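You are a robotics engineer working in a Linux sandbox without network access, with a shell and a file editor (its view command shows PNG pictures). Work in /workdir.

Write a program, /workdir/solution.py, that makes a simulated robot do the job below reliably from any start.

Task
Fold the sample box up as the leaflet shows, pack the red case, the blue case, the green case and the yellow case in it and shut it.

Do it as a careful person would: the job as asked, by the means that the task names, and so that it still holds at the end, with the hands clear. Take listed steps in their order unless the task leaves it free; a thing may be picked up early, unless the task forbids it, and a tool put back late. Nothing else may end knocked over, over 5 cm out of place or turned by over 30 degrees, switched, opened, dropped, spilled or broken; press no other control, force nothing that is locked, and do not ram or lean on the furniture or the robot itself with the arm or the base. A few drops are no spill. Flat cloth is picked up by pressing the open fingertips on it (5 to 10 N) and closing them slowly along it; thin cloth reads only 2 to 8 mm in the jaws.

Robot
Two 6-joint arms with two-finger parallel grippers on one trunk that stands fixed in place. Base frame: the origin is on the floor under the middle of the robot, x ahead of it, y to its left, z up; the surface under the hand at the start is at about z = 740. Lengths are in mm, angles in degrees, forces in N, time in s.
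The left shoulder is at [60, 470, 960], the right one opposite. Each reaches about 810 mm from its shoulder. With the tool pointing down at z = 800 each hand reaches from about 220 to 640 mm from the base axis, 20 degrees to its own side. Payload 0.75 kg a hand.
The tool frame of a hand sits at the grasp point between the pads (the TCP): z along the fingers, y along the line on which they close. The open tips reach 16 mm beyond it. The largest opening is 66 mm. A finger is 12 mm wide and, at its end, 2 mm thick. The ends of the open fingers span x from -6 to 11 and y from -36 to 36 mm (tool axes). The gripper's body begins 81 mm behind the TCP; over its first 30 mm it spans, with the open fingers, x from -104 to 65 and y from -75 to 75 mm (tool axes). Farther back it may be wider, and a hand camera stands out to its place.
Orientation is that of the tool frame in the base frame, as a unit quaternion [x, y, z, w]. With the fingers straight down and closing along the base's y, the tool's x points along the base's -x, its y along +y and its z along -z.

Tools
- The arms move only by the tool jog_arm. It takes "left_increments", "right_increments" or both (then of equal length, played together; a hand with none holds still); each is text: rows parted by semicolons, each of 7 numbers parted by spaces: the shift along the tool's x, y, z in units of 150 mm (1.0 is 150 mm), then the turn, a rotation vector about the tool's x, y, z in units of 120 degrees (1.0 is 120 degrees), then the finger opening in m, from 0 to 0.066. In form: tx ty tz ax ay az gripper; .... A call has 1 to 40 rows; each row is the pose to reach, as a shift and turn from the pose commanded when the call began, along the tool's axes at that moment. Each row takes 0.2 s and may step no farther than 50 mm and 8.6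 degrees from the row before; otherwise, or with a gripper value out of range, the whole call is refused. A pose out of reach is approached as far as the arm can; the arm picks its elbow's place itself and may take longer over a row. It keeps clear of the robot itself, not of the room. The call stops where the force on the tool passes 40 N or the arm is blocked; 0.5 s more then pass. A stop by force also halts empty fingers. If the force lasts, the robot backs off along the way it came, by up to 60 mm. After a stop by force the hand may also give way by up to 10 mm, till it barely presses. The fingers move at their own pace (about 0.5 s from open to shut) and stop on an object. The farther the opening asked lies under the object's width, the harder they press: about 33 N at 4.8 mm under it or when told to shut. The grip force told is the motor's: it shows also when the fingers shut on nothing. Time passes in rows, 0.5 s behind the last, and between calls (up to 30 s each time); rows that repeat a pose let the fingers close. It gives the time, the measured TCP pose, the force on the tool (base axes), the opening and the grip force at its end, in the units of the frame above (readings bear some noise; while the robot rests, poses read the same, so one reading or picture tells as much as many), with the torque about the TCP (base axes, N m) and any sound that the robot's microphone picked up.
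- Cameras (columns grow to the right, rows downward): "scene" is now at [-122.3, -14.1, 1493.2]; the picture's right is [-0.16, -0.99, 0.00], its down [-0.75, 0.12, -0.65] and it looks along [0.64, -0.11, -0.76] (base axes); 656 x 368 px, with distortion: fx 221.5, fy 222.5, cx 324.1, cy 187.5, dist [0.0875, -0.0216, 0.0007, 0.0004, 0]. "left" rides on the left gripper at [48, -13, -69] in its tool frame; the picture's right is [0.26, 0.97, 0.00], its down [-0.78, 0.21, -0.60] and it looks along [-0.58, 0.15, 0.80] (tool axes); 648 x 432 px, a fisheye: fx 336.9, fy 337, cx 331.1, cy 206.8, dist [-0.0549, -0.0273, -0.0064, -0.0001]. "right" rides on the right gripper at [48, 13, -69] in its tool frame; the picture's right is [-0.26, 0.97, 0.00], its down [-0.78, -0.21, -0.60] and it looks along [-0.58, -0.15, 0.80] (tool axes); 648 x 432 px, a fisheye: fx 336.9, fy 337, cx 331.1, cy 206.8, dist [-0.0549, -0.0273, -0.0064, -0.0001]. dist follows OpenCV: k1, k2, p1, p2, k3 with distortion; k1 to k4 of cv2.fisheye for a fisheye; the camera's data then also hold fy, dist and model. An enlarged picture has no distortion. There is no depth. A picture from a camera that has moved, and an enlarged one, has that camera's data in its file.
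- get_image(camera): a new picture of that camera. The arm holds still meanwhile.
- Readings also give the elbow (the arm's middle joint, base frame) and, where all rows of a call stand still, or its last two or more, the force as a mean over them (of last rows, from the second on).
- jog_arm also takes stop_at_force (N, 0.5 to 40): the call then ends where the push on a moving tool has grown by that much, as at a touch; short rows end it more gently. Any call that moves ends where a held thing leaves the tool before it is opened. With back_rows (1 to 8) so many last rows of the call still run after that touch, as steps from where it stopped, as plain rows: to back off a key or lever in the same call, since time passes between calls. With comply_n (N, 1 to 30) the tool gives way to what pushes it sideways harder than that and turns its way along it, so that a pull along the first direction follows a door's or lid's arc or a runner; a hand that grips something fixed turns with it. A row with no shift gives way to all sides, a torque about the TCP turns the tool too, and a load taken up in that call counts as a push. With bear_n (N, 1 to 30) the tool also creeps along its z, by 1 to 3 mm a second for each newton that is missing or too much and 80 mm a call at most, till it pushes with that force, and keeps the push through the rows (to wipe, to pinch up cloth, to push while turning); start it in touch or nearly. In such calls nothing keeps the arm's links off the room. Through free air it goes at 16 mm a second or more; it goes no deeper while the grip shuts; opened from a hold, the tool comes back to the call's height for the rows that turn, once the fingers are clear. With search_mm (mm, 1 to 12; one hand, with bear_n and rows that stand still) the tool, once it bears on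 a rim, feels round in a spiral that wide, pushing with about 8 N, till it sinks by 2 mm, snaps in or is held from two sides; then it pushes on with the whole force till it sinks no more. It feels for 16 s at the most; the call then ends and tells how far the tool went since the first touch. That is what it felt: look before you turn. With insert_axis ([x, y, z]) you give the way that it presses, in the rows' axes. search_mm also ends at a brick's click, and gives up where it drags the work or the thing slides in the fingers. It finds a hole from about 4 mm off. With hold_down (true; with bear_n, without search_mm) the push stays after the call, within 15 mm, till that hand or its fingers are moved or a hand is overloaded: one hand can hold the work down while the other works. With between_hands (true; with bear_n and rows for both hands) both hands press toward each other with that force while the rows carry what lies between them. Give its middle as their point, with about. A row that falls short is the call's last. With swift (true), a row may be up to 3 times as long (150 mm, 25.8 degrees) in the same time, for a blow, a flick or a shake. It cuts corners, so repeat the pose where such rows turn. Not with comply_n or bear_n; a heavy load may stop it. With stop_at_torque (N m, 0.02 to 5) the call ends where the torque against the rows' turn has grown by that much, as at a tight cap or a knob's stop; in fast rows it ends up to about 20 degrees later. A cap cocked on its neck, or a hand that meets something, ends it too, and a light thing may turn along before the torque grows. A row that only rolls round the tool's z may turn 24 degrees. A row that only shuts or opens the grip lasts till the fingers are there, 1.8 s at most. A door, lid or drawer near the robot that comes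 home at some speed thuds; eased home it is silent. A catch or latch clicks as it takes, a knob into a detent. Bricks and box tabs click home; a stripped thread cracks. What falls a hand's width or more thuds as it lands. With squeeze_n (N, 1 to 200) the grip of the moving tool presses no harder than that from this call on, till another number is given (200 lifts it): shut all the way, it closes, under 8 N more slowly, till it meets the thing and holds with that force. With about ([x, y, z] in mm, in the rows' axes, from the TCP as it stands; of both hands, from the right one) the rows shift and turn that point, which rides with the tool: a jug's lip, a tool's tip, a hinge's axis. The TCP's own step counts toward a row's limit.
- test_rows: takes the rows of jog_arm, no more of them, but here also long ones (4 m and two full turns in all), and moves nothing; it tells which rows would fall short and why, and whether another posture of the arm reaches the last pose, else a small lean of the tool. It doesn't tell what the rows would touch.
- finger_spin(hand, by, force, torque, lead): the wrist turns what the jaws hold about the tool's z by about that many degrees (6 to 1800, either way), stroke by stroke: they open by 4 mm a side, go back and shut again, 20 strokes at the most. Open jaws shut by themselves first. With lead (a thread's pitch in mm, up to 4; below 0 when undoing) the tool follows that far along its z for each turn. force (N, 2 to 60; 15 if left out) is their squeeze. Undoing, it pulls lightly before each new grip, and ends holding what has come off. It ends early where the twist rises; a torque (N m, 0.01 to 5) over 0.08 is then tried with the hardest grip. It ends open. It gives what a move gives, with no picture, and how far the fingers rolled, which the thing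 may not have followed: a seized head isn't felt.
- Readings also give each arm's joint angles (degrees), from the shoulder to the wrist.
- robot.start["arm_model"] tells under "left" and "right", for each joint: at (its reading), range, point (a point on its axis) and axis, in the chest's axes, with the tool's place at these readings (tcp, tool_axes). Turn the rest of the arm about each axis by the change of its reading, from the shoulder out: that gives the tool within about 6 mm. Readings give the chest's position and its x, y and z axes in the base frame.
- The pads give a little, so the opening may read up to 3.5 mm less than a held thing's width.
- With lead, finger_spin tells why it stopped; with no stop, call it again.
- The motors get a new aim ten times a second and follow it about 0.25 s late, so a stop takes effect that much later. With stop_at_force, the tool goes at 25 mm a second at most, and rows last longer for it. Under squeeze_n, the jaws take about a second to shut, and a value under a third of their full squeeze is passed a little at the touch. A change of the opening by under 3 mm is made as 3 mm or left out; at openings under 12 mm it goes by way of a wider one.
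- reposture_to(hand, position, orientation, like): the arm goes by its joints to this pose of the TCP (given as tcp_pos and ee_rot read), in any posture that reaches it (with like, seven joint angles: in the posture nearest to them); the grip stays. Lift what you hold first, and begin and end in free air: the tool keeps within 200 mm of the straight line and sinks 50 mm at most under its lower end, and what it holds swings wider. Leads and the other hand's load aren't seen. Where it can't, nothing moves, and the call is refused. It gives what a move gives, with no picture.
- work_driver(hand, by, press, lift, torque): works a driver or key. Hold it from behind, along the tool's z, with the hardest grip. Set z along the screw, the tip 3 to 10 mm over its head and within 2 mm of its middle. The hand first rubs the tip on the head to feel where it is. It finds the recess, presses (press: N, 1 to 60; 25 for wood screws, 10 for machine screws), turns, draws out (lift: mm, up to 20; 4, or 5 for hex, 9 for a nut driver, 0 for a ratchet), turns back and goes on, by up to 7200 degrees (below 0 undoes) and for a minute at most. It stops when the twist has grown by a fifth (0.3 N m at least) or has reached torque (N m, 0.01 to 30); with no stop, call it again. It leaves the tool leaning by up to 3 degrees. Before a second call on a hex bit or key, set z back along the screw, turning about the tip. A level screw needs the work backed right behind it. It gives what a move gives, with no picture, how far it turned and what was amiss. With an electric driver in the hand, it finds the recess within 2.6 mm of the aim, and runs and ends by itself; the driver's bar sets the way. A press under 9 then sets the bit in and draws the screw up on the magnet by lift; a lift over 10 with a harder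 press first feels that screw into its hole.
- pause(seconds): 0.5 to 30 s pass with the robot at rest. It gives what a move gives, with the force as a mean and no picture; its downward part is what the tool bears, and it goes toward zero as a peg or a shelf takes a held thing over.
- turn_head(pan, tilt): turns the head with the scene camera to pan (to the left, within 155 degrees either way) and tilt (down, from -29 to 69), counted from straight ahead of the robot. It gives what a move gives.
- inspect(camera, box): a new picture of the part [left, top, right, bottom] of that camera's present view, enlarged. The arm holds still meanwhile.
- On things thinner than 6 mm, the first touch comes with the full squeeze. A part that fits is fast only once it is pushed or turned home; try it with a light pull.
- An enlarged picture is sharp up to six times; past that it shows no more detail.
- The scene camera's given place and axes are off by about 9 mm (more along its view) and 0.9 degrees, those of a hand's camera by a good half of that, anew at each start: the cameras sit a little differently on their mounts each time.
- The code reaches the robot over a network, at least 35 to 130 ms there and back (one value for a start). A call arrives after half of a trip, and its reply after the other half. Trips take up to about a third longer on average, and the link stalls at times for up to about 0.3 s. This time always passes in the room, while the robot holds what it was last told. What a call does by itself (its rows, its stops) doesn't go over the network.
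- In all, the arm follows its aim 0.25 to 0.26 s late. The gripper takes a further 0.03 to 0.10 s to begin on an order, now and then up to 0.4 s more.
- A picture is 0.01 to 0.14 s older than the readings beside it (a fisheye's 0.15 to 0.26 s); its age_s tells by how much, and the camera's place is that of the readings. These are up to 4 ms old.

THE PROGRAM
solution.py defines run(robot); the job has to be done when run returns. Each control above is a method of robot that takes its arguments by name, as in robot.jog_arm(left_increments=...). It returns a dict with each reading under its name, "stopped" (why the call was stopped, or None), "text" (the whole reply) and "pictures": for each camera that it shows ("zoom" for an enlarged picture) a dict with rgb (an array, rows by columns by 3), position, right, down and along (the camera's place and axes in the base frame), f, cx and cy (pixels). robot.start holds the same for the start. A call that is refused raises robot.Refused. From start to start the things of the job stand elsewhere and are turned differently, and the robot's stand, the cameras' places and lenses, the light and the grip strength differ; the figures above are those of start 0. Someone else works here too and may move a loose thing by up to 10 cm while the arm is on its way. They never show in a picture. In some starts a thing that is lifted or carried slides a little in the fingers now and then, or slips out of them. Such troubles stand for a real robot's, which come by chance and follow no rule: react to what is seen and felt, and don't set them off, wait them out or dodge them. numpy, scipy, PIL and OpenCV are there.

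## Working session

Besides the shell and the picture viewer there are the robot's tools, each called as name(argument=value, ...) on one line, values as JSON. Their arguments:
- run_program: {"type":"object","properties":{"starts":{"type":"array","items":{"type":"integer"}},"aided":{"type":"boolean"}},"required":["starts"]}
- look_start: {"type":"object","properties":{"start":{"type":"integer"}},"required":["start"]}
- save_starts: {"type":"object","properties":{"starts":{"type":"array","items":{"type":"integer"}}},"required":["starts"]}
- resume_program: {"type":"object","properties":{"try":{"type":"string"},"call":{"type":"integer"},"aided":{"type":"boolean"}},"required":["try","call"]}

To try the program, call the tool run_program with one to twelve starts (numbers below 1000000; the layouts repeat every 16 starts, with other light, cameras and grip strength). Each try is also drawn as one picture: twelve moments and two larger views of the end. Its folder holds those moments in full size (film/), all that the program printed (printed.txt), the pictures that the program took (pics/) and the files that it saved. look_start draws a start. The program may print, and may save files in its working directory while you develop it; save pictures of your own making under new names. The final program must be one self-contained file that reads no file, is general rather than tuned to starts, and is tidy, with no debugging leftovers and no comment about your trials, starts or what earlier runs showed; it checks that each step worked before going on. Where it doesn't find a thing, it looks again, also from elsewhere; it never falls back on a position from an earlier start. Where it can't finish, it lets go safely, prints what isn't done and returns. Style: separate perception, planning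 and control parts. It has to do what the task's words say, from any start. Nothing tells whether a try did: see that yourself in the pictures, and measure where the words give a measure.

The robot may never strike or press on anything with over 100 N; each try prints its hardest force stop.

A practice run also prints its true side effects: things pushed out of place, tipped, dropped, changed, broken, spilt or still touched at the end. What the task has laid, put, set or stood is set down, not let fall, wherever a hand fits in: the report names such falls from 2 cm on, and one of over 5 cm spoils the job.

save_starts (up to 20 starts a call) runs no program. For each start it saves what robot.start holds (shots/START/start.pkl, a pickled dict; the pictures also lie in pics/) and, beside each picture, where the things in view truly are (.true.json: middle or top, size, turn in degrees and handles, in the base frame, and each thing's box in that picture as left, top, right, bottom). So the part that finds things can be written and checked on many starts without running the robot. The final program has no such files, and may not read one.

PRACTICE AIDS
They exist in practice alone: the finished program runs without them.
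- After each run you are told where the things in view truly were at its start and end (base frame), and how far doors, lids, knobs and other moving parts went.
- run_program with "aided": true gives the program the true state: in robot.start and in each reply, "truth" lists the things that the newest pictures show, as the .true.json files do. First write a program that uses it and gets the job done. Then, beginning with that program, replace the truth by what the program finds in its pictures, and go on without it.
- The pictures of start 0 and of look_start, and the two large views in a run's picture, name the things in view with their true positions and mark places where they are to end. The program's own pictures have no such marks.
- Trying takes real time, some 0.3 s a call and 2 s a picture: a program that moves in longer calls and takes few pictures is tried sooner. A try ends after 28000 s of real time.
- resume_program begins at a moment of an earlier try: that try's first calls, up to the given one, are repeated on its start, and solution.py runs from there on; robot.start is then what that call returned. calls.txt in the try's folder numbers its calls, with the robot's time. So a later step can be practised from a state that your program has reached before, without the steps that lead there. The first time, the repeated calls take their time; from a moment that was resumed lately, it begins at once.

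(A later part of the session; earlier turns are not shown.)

```bash
cd /workdir; wc -l src/*.py dev/*.py solution.py; cat solution.py; cat dev/harness.py
```

```text
   93 src/armmodel.py
   94 src/boxmodel.py
  215 src/control.py
  108 src/geom.py
  281 src/plan.py
  117 src/skills.py
  327 src/vision.py
   93 src/work.py
   24 dev/a1.py
   21 dev/a2.py
   11 dev/a3.py
   21 dev/a4.py
   56 dev/a5.py
   15 dev/base.py
   25 dev/e1.py
   21 dev/e2.py
   41 dev/e3.py
   35 dev/e4.py
   63 dev/flat.py
   89 dev/harness.py
   29 dev/kin.py
   20 dev/p1.py
   19 dev/s1.py
   14 dev/t1.py
   17 dev/v1.py
   23 dev/v2.py
   17 solution.py
 1889 total
import sys; sys.path.insert(0,'/workdir/dev')
from harness import *
@guarded
def run(robot):
    c=dev(restore(robot,'035_start10/cp_aim.pkl')); m=c.motion
    roll=Task(roll_strokes(),clamp_strokes())
    watch('front','top','inner')
    w=min((s for s in roll.workers if s.hand=='right'),key=lambda s:gap_between(c.estimate.box@s.first.tool,c.hands['right'].goal)[1])
    h=min((s for s in roll.holders if s.hand=='left'),key=lambda s:sum(gap_between(c.estimate.box@s.runs['press'][0].tool,c.hands['left'].goal)))
    def say(l): note(c,w,l); print('      grasp',m.reply['right_grasp_force'],[x for x in m.reply['text'].split('\n')[20:] if 'head pan' not in x and 'chest' not in x])
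    c.do(w,'fold',squeeze_n=200)
    W=[x.seen_from(c.estimate.box) for x in w.runs['roll']]
    m.move(w.hand,*W[:6]); say('r5')
    for k in (6,7,8): m.move(w.hand,W[k]); say('r%d'%k)
    checkpoint(c,'r8')
    c.do(w,'shut'); say('shut')
    c.do(w,'leave'); c.park(w.hand); c.do(h,'leave'); c.park(); c.observe(); shot(c,'end')
import sys, os, pickle, time, builtins, traceback
sys.path.insert(0,'/workdir/src')
from skills import *
np.set_printoptions(precision=1, suppress=True, linewidth=170)
OUT=open('out.txt','w')
def log(*a): builtins._print(*[round(float(v),2) if isinstance(v,(float,np.floating)) else v for v in a],file=OUT,flush=True)
if not hasattr(builtins,'_print'): builtins._print=builtins.print
builtins.print=log
TRUE={'front wall':'front','wall top':'top','inner wall':'inner','back wall':'back','lid':'lid','lid flap':'flap'}
for w,t in (('left','-'),('right','+')):
    TRUE.update({w+' side':'side'+t,w+' front ear':'front ear'+t,w+' back ear':'back ear'+t,w+' lid wing':'wing'+t})
class Proxy:
    def __init__(s,robot,n=0): s.r=robot; s.n=n; s.start=robot.start; s.Refused=robot.Refused; s.truth={}; s.fresh={}; s.note(robot.start); s.hist=[]
    def note(s,r):
        s.fresh={}
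        for t in r.get('truth',[]): s.truth[t['name']]=t; s.fresh[t['name']]=t
    def __getattr__(s,k):
        f=getattr(s.r,k)
        def g(**kw):
            s.n+=1; r=f(**kw); s.note(r); return r
        return g
    def angles(s): return {TRUE[n[11:]]:round(t['now'],1) for n,t in s.fresh.items() if n[11:] in TRUE and n.startswith('sample box')}
    def box(s):
        t=s.fresh.get('sample box'); return t and (t['centre'],t['yaw'],t['tilt'])
def checkpoint(c,name):
    r=c.robot; c.robot=c.motion.robot=None
    pickle.dump((c,r.n),open(f'cp_{name}.pkl','wb')); c.robot=c.motion.robot=r
    log('CHECKPOINT',name,'call',r.n)
def restore(robot,path):
    c,n=pickle.load(open('/workdir/runs/'+path,'rb')); c.robot=c.motion.robot=Proxy(robot,n); CELL.append(c); return c
CELL=[]
SHOTS=[]
def shot(c,label='',cam='scene',pts=None):
    if cam=='scene': pic=c.zoom(c.corners() if pts is None else pts,8)
    else: pic=c.picture(cam)
    im=cv2.resize((255*(pic['rgb']/255)**.75).astype('u1'),(520,320),interpolation=cv2.INTER_AREA).copy(); cv2.putText(im,label,(5,18),0,.55,(255,255,0),2); SHOTS.append(im)
    S=SHOTS[-9:]; S=S+[im*0]*(-len(S)%3)
    cv2.imwrite('sheet.png',np.vstack([np.hstack(S[i:i+3]) for i in range(0,len(S),3)])[...,::-1])
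def state(c,h,label=''):
    H=c.hands[h]; B=inverse(c.estimate.box)
    log(label,h,'tip',apply(B,H.tip),'goal',apply(B@H.goal,TIP),'F',B[:3,:3]@H.felt,'w',H.width,{k:v for k,v in c.robot.angles().items() if abs(v)>.25},c.robot.box())
def guarded(f):
    def run(robot):
        try: f(robot)
        except Exception: log(traceback.format_exc())
        if CELL: checkpoint(CELL[-1],'end')
    return run
def sync(c,label='',show=False):
    """box pose from the scene camera, hinge angles from the truth"""
    est=c.estimate
    pic=c.zoom(c.corners(),10)
    for n,t in c.robot.truth.items():
        if n[11:] in TRUE and n.startswith('sample box'): est.expect(TRUE[n[11:]],t['now'],0.05)
    est.box_may_have_moved(8,3)
    r=est.see_box('scene',pic,c.solids(),(24,16,10,6,4,3,3))
    print('sync',label,int(r[0]),r[1],est.x[est.BOX],c.robot.box(),' '.join('%s:%d'%(k.replace('front ear','fe').replace('back ear','be'),round(v)) for k,v in est.angles.items() if abs(v)>1.6))
    if show: keep(pic,label)
    return est.box
def keep(pic,label):
    im=cv2.resize((255*(pic['rgb']/255)**.75).astype('u1'),(520,320),interpolation=cv2.INTER_AREA).copy(); cv2.putText(im,label,(5,18),0,.55,(255,255,0),2); SHOTS.append(im)
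    S=SHOTS[-9:]; S=S+[im*0]*(-len(S)%3)
    cv2.imwrite('sheet.png',np.vstack([np.hstack(S[i:i+3]) for i in range(0,len(S),3)])[...,::-1])
def cheat(c):
    b=c.robot.truth['sample box']; c.estimate.reset(c.estimate.BOX,(b['centre'][0]+4,b['centre'][1]+1,b['yaw']),(3,3,1))
SERVO=[]
_take=Motion.take
def take(self,reply):
    _take(self,reply)
    for n,h in self.hands.items():
        if h.command is not None and not reply.get('stopped'): SERVO.append((n,h.command.copy(),h.read.copy(),h.felt.copy(),vec(*reply[n+'_moment']),vec(*reply[n+'_joint angles'])))
    pickle.dump(SERVO,open('servo.pkl','wb'))
    return reply
Motion.take=take
WATCH=[]
def peek(c,names):
    c.zoom(c.corners(names),2); A=c.robot.angles()
    return {n:A.get(n) for n in names}
def note(c,stroke,run):
    H=c.hands[stroke.hand]; C=inverse(c.estimate.box@stroke.frame)
    print('  ',stroke.hand[0],run,'tip',apply(C,H.tip),'off',apply(C,H.tip)-apply(C@H.goal,TIP),'F',C[:3,:3]@H.felt,'w',H.width,peek(c,WATCH) if WATCH else '',(c.robot.truth.get('sample box') or {}).get('centre'))
def observe(c):
    est=c.estimate
    for names in (['side+','front ear+','back ear+','front','top','inner'],['side-','front ear-','back ear-','back'],['lid','wing+','wing-','flap']): c.zoom(c.corners(names),2)
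    sync(c)
def dev(c):
    c.__class__=Job; Job.note=note; Job.observe=observe
    for h in c.hands.values(): h.read_goal=h.read; h.synced=getattr(h,'synced',True)
    return c
def watch(*n): WATCH[:]=n
```

```bash
cd /workdir; cat src/geom.py src/armmodel.py src/boxmodel.py src/control.py
```

```text
import functools
import itertools
import re

import cv2
import numpy as np
from scipy.ndimage import map_coordinates
from scipy.spatial import cKDTree
from scipy.spatial.transform import Rotation

# ======================================================================================
# Geometry (mm, degrees; a pose is a 4 x 4 matrix)
# ======================================================================================

TABLE_Z = 740.0
UP = np.array([0.0, 0.0, 1.0])


class Failed(Exception):
    """A step of the job could not be done."""


def vec(*values):
    return np.array(values, float)


def unit(v):
    v = np.asarray(v, float)
    return v / (np.linalg.norm(v, axis=-1, keepdims=True) + 1e-12)


def sin(deg):
    return np.sin(np.radians(deg))


def cos(deg):
    return np.cos(np.radians(deg))


def heading(v):
    return float(np.degrees(np.arctan2(v[1], v[0])))


def wrap(deg, period=360.0):
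    return (deg + period / 2) % period - period / 2


def pose(p=(0.0, 0.0, 0.0), R=None):
    T = np.eye(4)
    T[:3, 3] = p
    if R is not None:
        T[:3, :3] = R
    return T


def inverse(T):
    return pose(-T[:3, :3].T @ T[:3, 3], T[:3, :3].T)


def apply(T, points):
    return np.asarray(points, float) @ T[:3, :3].T + T[:3, 3]


def turn(rotation_vector):
    return cv2.Rodrigues(np.radians(np.asarray(rotation_vector, float)))[0]


def turn_of(R):
    return np.degrees(Rotation.from_matrix(R[:3, :3]).as_rotvec())


def rx(deg):
    c, s = cos(deg), sin(deg)
    return np.array([[1, 0, 0], [0, c, -s], [0, s, c]])


def ry(deg):
    c, s = cos(deg), sin(deg)
    return np.array([[c, 0, s], [0, 1, 0], [-s, 0, c]])


def rz(deg):
    c, s = cos(deg), sin(deg)
    return np.array([[c, -s, 0], [s, c, 0], [0, 0, 1]])


def nudge(x):
    """The pose of a shift x[:3] and a rotation vector x[3:]."""
    return pose(x[:3], turn(x[3:6]))


def nudge_of(T):
    return np.r_[T[:3, 3], turn_of(T)]


def on_table(x, y, yaw):
    return pose((x, y, TABLE_Z), rz(yaw))


def blend(A, B, f):
    return pose(A[:3, 3] + f * (B[:3, 3] - A[:3, 3]),
                A[:3, :3] @ turn(f * turn_of(A[:3, :3].T @ B[:3, :3])))


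def gap_between(A, B):
    """Distance and angle between two poses."""
    D = inverse(A) @ B
    return np.linalg.norm(D[:3, 3]), np.linalg.norm(turn_of(D))
from geom import *

# ======================================================================================
# Model of the arms
# ======================================================================================

SIDE = {"left": 1, "right": -1}
UPPER_ARM, FOREARM, WRIST_TO_TCP = np.hypot(60.0, 300.0), 300.0, 199.8
WRIST_TO_TOOL = np.array([[0.0, 0, 1], [0, 1, 0], [-1, 0, 0]])
JOINT_AXIS = (2, 1, 1, 0, 1, 0)
JOINT_LOW = vec(-170, -100, 12, -150, 8, -170)
JOINT_HIGH = vec(170, 67, 170, 150, 122, 170)
LINK_MASSES = ((1, (20, 0, 210), 0.79), (2, (110, 0, 0), 0.32), (3, (50, 0, 0), 0.41),
               (4, (45, 0, 0), 0.12), (5, (5, 0, 0), 0.62))
JOINT_GIVE = vec(0.55, 0.175, 0.22, 0.5, 0.5, 2.0)       # degrees per N m

# The fingertip is a chisel: its edge runs along the tool's x, its middle is at TIP.
TIP = vec(3.55, 0.0, 16.0)
TIP_HALF_WIDTH = 5.15
WIDE_OPEN = 66.0


def shoulder(hand):
    return vec(60.0, 470.0 * SIDE[hand], 960.0)


def joint_frames(hand, q):
    frames = [pose(shoulder(hand), rz(q[0]))]
    for shift, R in (((0, 0, 0), ry(q[1])), ((60, 0, 300), ry(q[2] - 90)), ((200, 0, 0), rx(q[3])),
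                     ((100, 0, 0), ry(q[4])), ((105, 0, 0), rx(q[5])),
                     ((WRIST_TO_TCP - 105, 0, 0), WRIST_TO_TOOL)):
        frames.append(frames[-1] @ pose(shift, R))
    return frames


def tool_at(hand, q):
    return joint_frames(hand, q)[-1]


def joints_for(hand, T):
    """Joint angles for a tool pose (or a stack of them), elbow up and wrist bent down."""
    x, y, z = T[..., :3, 0], T[..., :3, 1], T[..., :3, 2]
    w = T[..., :3, 3] - WRIST_TO_TCP * z - shoulder(hand)
    d = np.linalg.norm(w, axis=-1)
    a, b = UPPER_ARM, FOREARM
    at_shoulder = np.arccos(np.clip((a * a + d * d - b * b) / (2 * a * d), -1, 1))
    at_wrist = np.arccos(np.clip((b * b + d * d - a * a) / (2 * b * d), -1, 1))
    rise, q1 = np.arcsin(w[..., 2] / d), np.arctan2(w[..., 1], w[..., 0])
    q2, pitch = np.arctan2(60.0, -300.0) - np.pi / 2 - rise - at_shoulder, at_wrist - rise
    c1, s1, cp, sp = np.cos(q1), np.sin(q1), np.cos(pitch), np.sin(pitch)

    def along_forearm(v):
        return (c1 * v[..., 0] + s1 * v[..., 1]) * cp - sp * v[..., 2]

    side, up = c1 * z[..., 1] - s1 * z[..., 0], (c1 * z[..., 0] + s1 * z[..., 1]) * sp + cp * z[..., 2]
    return np.degrees(np.stack([q1, q2, pitch + np.pi / 2 - q2, np.arctan2(side, -up),
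                                np.arccos(np.clip(along_forearm(z), -1, 1)),
                                np.arctan2(along_forearm(y), -along_forearm(x))], -1))


def joint_margin(hand, T):
    """Degrees left to the nearest joint limit; negative where the pose is out of reach."""
    q = joints_for(hand, T)
    return np.minimum(q - JOINT_LOW, JOINT_HIGH - q).min(-1)


def joint_torques(frames, point, force, upto=5):
    """Torques (N m) that a force at a point has about the joints up to the given one."""
    torques = np.zeros(6)
    for j in range(upto + 1):
        r, a = point - frames[j][:3, 3], frames[j][:3, JOINT_AXIS[j]]
        torques[j] = (a[0] * (r[1] * force[2] - r[2] * force[1]) + a[1] * (r[2] * force[0] - r[0] * force[2])
                      + a[2] * (r[0] * force[1] - r[1] * force[0])) / 1000
    return torques


def sag_and_friction(frames):
    """By how many degrees each joint hangs off its command, and the half width of its dead band."""
    g = sum(joint_torques(frames, apply(frames[k], at), (0, 0, -9.81 * m), k) for k, at, m in LINK_MASSES)
    sag = vec(0, 0.15, 0, 0, 0, 0) + vec(0, 0.135, 0.175, 0.5, 0.55, 0) * g
    band = vec(0.25, 0.15, 0.35, 0.18, 0.15, 0.3) + vec(0, 0.085, 0.025, 0, 0, 0) * np.abs(g)
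    return sag, band


def true_tool(hand, read, errors):
    """Where the tool is, from its reading and the arm's errors (6 joint offsets, a shift of the base)."""
    q = joints_for(hand, read)
    return pose(errors[6:9]) @ tool_at(hand, q + errors[:6]) @ inverse(tool_at(hand, q)) @ read


def joints_to_read(hand, T, errors):
    """The joint readings at which the tool truly is at T."""
    return joints_for(hand, pose(-errors[6:9]) @ T) - errors[:6]
from armmodel import *

# ======================================================================================
# Model of the box. Box frame: origin under the middle of the floor, u across the blank,
# v along it toward the lid, z up. "+" and "-" name the parts at positive and negative u.
# ======================================================================================

CARD = 2.8                      # thickness
SIDE_U, WALL_V, WALL_H = 91.5, 76.6, 45.1
EAR_V, WING_U = 73.3, 87.0
TOP_V, INNER_V, INNER_END_V = -121.6, -128.3, -170.4
LID_V, FLAP_V, FLAP_END_V = 121.6, 264.7, 300.7
SLOTS = [[(s * 33, -67.5), (s * 69, -67.5), (s * 69, -72), (s * 33, -72)] for s in (1, -1)]


def mirrored(half):
    return half + [(-u, v) for u, v in reversed(half)]


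def make_panels():
    """name: (parent, a point of the hinge, its axis, outline), all as in the flat blank."""
    panels = {
        "floor": (None, (0, 0), (1, 0), mirrored([(SIDE_U, -WALL_V), (SIDE_U, WALL_V)])),
        "front": ("floor", (0, -WALL_V), (-1, 0), mirrored([(93, TOP_V), (93, -80), (SIDE_U, -WALL_V)])),
        "top": ("front", (0, TOP_V), (-1, 0), mirrored([(88.5, INNER_V), (88.5, TOP_V)])),
        "inner": ("top", (0, INNER_V), (-1, 0), mirrored(
            [(33, INNER_END_V), (35, -173.4), (66, -173.4), (68, INNER_END_V), (86, INNER_END_V), (88.5, INNER_V)])),
        "back": ("floor", (0, WALL_V), (1, 0), mirrored([(92.5, WALL_V), (92.5, LID_V)])),
        "lid": ("back", (0, LID_V), (1, 0), mirrored([(88.5, LID_V), (88.5, FLAP_V)])),
        "flap": ("lid", (0, FLAP_V), (1, 0), mirrored([(83, FLAP_V), (71, FLAP_END_V)])),
    }
    for s, tag in ((1, "+"), (-1, "-")):
        def sided(points):
            return [(s * u, v) for u, v in points[::s]]
        panels["side" + tag] = ("floor", (s * SIDE_U, 0), (0, -s), sided(
            [(SIDE_U, -EAR_V), (136.6, -EAR_V), (136.6, EAR_V), (SIDE_U, EAR_V)]))
        panels["front ear" + tag] = ("side" + tag, (0, -EAR_V), (-1, 0), sided(
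            [(95.3, -EAR_V), (95.3, -131), (125, -131), (134.5, -112), (134.5, -EAR_V)]))
        panels["back ear" + tag] = ("side" + tag, (0, EAR_V), (1, 0), sided(
            [(134.5, EAR_V), (134.5, 106), (125, 125), (95.3, 125), (95.3, EAR_V)]))
        panels["wing" + tag] = ("lid", (s * WING_U, 0), (0, -s), sided(
            [(88.5, 128), (96, 129.5), (103, 134), (110, 142), (118, 154), (124.5, 167), (124.5, 242), (88.5, 256.5)]))
    return {name: (parent, vec(*at, CARD / 2), vec(*axis, 0), np.array(outline, float))
            for name, (parent, at, axis, outline) in panels.items()}


PANELS = make_panels()
HINGES = [name for name in PANELS if name != "floor"]


def panel_poses(angles):
    """For each panel, the pose that takes its points of the flat blank to their folded places."""
    poses = {"floor": np.eye(4)}
    for name in HINGES:
        parent, at, axis, _ = PANELS[name]
        R = turn(axis * angles.get(name, 0.0))
        poses[name] = poses[parent] @ pose(at - R @ at, R)
    return poses


def inside_polygon(outline, points):
    """Which of the points (.., 2) lie within the outline."""
    x, y = points[..., 0], points[..., 1]
    inside = np.zeros(x.shape, bool)
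    for (ax, ay), (bx, by) in zip(outline, np.roll(outline, -1, 0)):
        if ay != by:
            inside ^= ((ay > y) != (by > y)) & (x < ax + (y - ay) * (bx - ax) / (by - ay))
    return inside


def make_rim(step=4.0):
    """Points along the cut edges: their panel's number, place, outward normal, and their edge's number."""
    rim = []
    edge = 0
    for number, (name, (_, _, _, outline)) in enumerate(PANELS.items()):
        for loop in [outline] + ([np.array(s, float) for s in SLOTS] if name == "floor" else []):
            for a, b in zip(loop, np.roll(loop, -1, 0)):
                length = np.linalg.norm(b - a)
                if length < 6:
                    continue
                edge += 1
                t = (b - a) / length
                n = vec(t[1], -t[0])
                if inside_polygon(loop, (a + b) / 2 + 0.3 * n) == (loop is outline):
                    n = -n
                for d in np.linspace(2, length - 2, max(2, int(length / step))):
                    p = a + d * t
                    joined = loop is outline and any(inside_polygon(o[3], p + 1.8 * n) for o in PANELS.values())
                    rim.append((number, *p, *n, edge, joined))
    rim = np.array(rim)
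    return rim[:, 0].astype(int), rim[:, 1:3], rim[:, 3:5], rim[:, 5].astype(int), rim[:, 6] > 0


RIM_PANEL, RIM_AT, RIM_NORMAL, RIM_EDGE, RIM_IS_CREASE = make_rim()
from vision import *

# ======================================================================================
# Control
# ======================================================================================

HAND_DOWN = np.diag([-1.0, 1.0, -1.0])


class Stopped(Failed):
    """The robot ended a move by itself."""


def tip_at(point, R, part=(0, 0, 0)):
    """The tool's pose with the middle of the tips (or a part beside it, in tool axes) at a point."""
    return pose(point, R) @ pose(-TIP - vec(*part))


def raised(T, mm):
    return pose((0, 0, mm)) @ T


def raised_to(T, height):
    return raised(T, max(0.0, height - apply(T, TIP)[2]))


class Hand:
    """One arm: what it was told, what it reads, and how its joints trail their command."""

    def __init__(self, name, start, estimate):
        self.name, self.estimate = name, estimate
        self.command = self.goal = None
        self.synced = False                 # whether the command is known exactly
        self.grip = WIDE_OPEN
        self.trim = np.zeros((2, 6))        # learnt lag of each joint, turning down and up
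        self.sense = np.zeros(6)            # which way each joint last turned
        self.force = np.zeros(3)
        self.take(start)

    def take(self, reply):
        self.read = tool_reading(reply, self.name)
        self.width = reply[self.name + "_grip_width"]
        self.felt = vec(*reply[self.name + "_contact_force"])

    @property
    def tool(self):
        return self.estimate.tool(self.name, self.read)

    @property
    def tip(self):
        return apply(self.tool, TIP)

    def commands(self, steps):
        """The poses to command so that the tool goes through these (pose, force) steps, in spite of
        its sag and of the dead band of its joints."""
        q_now = joints_for(self.name, self.read if self.force @ self.force < 1 else self.read_goal)
        commands, self.turned = [], np.zeros(6, bool)
        for tool, force in steps:
            q = self.estimate.joints(self.name, tool)
            frames = joint_frames(self.name, q)
            sag, band = sag_and_friction(frames)
            push = JOINT_GIVE * joint_torques(frames, apply(tool, TIP), force)
            bearing_down = (np.abs(push) > 0.3) & (force @ force > 50)
            moves = np.abs(q - q_now) > np.where(bearing_down, 0.6, 0.05)
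            self.sense = np.where(moves, np.sign(q - q_now), np.where(bearing_down, np.sign(push), self.sense))
            self.turned |= moves
            q_now = np.where(moves, q, q_now)
            lag = self.sense * band * np.where(bearing_down, 0.5, 1) + np.where(self.sense > 0, self.trim[1], self.trim[0])
            commands.append(tool_at(self.name, q - sag + lag + push))
        self.read_goal = tool_at(self.name, q)
        return commands

    def slacken(self):
        """After a stop the arm is told to stay where it is."""
        q = joints_for(self.name, self.read)
        self.command = tool_at(self.name, q - sag_and_friction(joint_frames(self.name, q))[0])
        self.goal, self.force, self.synced = self.tool, np.zeros(3), False

    def learn(self):
        """After a free move: take part of what each joint fell short into its lag."""
        short = self.estimate.joints(self.name, self.goal) - joints_for(self.name, self.read)
        for j in np.flatnonzero(self.turned & (np.abs(short) < 1.5)):
            row = int(self.sense[j] > 0)
            gain = 0.6 if short[j] * self.sense[j] > 0 else 0.3
            self.trim[row, j] = np.clip(self.trim[row, j] + gain * short[j], -0.6, 0.6)


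class Way:
    """A waypoint: the tool's pose, the opening (None: as before), the force to push with at the tip,
    and the pace in mm a row."""

    def __init__(self, tool, grip=None, force=(0, 0, 0), pace=20.0, rest=0):
        self.tool, self.grip, self.force, self.pace, self.rest = tool, grip, vec(*force), pace, rest

    def seen_from(self, T):
        return Way(T @ self.tool, self.grip, T[:3, :3] @ self.force, self.pace, self.rest)


class Motion:
    """Moves one or both hands through waypoints given as true poses."""

    def __init__(self, robot, estimate):
        self.robot = robot
        self.hands = {name: Hand(name, robot.start, estimate) for name in SIDE}

    def take(self, reply):
        for hand in self.hands.values():
            hand.take(reply)
        self.reply = reply
        return reply

    def command(self, name, tool):
        """Command a pose outright."""
        self.take(self.robot.reposture_to(hand=name, position=tool[:3, 3].tolist(),
                                          orientation=Rotation.from_matrix(tool[:3, :3]).as_quat().tolist()))
        self.hands[name].command, self.hands[name].synced = tool, True
        print("     cmd", name, self.reply["stopped"], self.reply["time_s"], self.hands[name].felt, nudge_of(inverse(tool) @ self.hands[name].read))

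    def reposture(self, name, tool):
        self.command(name, tool)
        self.hands[name].goal, self.hands[name].force = self.hands[name].tool, np.zeros(3)

    def steps(self, paths):
        """Cut waypoints, played together, into rows of (pose, force, opening) for each hand."""
        last = {n: Way(self.hands[n].goal, self.hands[n].grip, self.hands[n].force) for n in paths}
        rows = {n: [] for n in paths}
        for ways in zip(*paths.values()):
            count = 1
            for name, way in zip(paths, ways):
                mm, degrees = gap_between(last[name].tool, way.tool)
                count = max(count, int(np.ceil(max(mm / way.pace, degrees / min(6.0, way.pace * 0.6)))))
            rest = max(way.rest for way in ways)
            for name, way in zip(paths, ways):
                a = last[name]
                grip = a.grip if way.grip is None else way.grip
                for k in range(1, count + rest + 1):
                    f = min(k / count, 1.0)
                    tool = blend(a.tool @ pose(TIP), way.tool @ pose(TIP), f) @ pose(-TIP)
                    rows[name].append((tool, a.force + f * (way.force - a.force), a.grip + f * (grip - a.grip)))
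                last[name] = Way(way.tool, grip, way.force)
        return rows

    def run(self, paths, free=False, **options):
        """paths: for each hand that moves, its waypoints. free: nothing is touched at their end."""
        rows = self.steps(paths)
        poses, grips = {}, {}
        for name, steps in rows.items():
            hand = self.hands[name]
            poses[name] = hand.commands([step[:2] for step in steps])
            grips[name] = [step[2] for step in steps]
            hand.goal, hand.force = steps[-1][:2]
        self.play(poses, grips, options)
        if free:
            for name in paths:
                self.hands[name].learn()

    def play(self, poses, grips, options, carrying=False):
        """Send commanded poses, with rows put in where a step would be too long. Card that slips from
        between the fingers ends a call and slackens both arms; the rest is then sent again."""
        todo = [{name: (poses[name][k], grips[name][k]) for name in poses} for k in range(len(next(iter(poses.values()))))]
        while todo:
            rows, last = [], {name: self.hands[name].command for name in poses}
            for step in todo:
                gaps = np.array([gap_between(last[name], step[name][0]) for name in poses])
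                count = int(np.ceil(max((gaps / (45.0, 8.0)).max(), 1e-6)))
                rows += [{name: (blend(last[name], step[name][0], i / count), step[name][1]) for name in poses}
                         for i in range(1, count + 1)]
                last = {name: step[name][0] for name in poses}
            batch, texts = rows[:40], {}
            for name in poses:
                hand = self.hands[name]
                numbers = [np.r_[nudge_of(inverse(hand.command) @ row[name][0]) / ([150] * 3 + [120] * 3),
                                 np.clip(row[name][1], 0, WIDE_OPEN) / 1000] for row in batch]
                texts[name + "_increments"] = ";".join(" ".join("%.6f" % v for v in row) for row in numbers)
                hand.command, hand.grip = batch[-1][name]
            stopped = self.take(self.robot.jog_arm(**texts, **options))["stopped"]
            todo = rows[40:]
            if stopped:
                if carrying or "left the tool" not in stopped:
                    for hand in self.hands.values():
                        hand.slacken()
                    raise Stopped(stopped)
                print("   (", stopped, ")")
                done = re.search(r"row (\d+)", stopped)
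                done = int(done.group(1)) if done else len(batch)
                for name in sorted(SIDE, key=lambda n: n in poses):
                    self.command(name, rows[done - 1][name][0] if name in poses else self.hands[name].command)
                todo = rows[done:]

    def move(self, name, *ways, free=False, **options):
        self.run({name: list(ways)}, free, **options)

    def settle(self, name, tolerance=1.0, tries=4):
        """Close in on the goal in free air."""
        hand = self.hands[name]
        for _ in range(tries):
            if np.linalg.norm(hand.tip - apply(hand.goal, TIP)) < tolerance:
                break
            self.move(name, Way(hand.goal), free=True)

    def path_to(self, name, tool, grip, height):
        """Waypoints that lift the tip to a height, carry it over and set it at the pose."""
        hand = self.hands[name]
        ends = [raised_to(T, height) for T in (hand.goal, tool)]
        q = [joints_for(name, T) for T in ends]
        tips = [apply(T, TIP) for T in ends]
        ways = [Way(ends[0], pace=25)]
        count = int(np.abs(q[1] - q[0]).max() / 25) + 1
        for f in np.arange(1, count + 1) / count:
            R = tool_at(name, q[0] + f * (q[1] - q[0]))[:3, :3] if f < 1 else tool[:3, :3]
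            ways.append(Way(tip_at(tips[0] + f * (tips[1] - tips[0]), R), grip, pace=40))
        return ways + [Way(tool, pace=25)]

    def travel(self, name, tool, grip=None, height=TABLE_Z + 110):
        self.move(name, *self.path_to(name, tool, grip, height), free=True)
```

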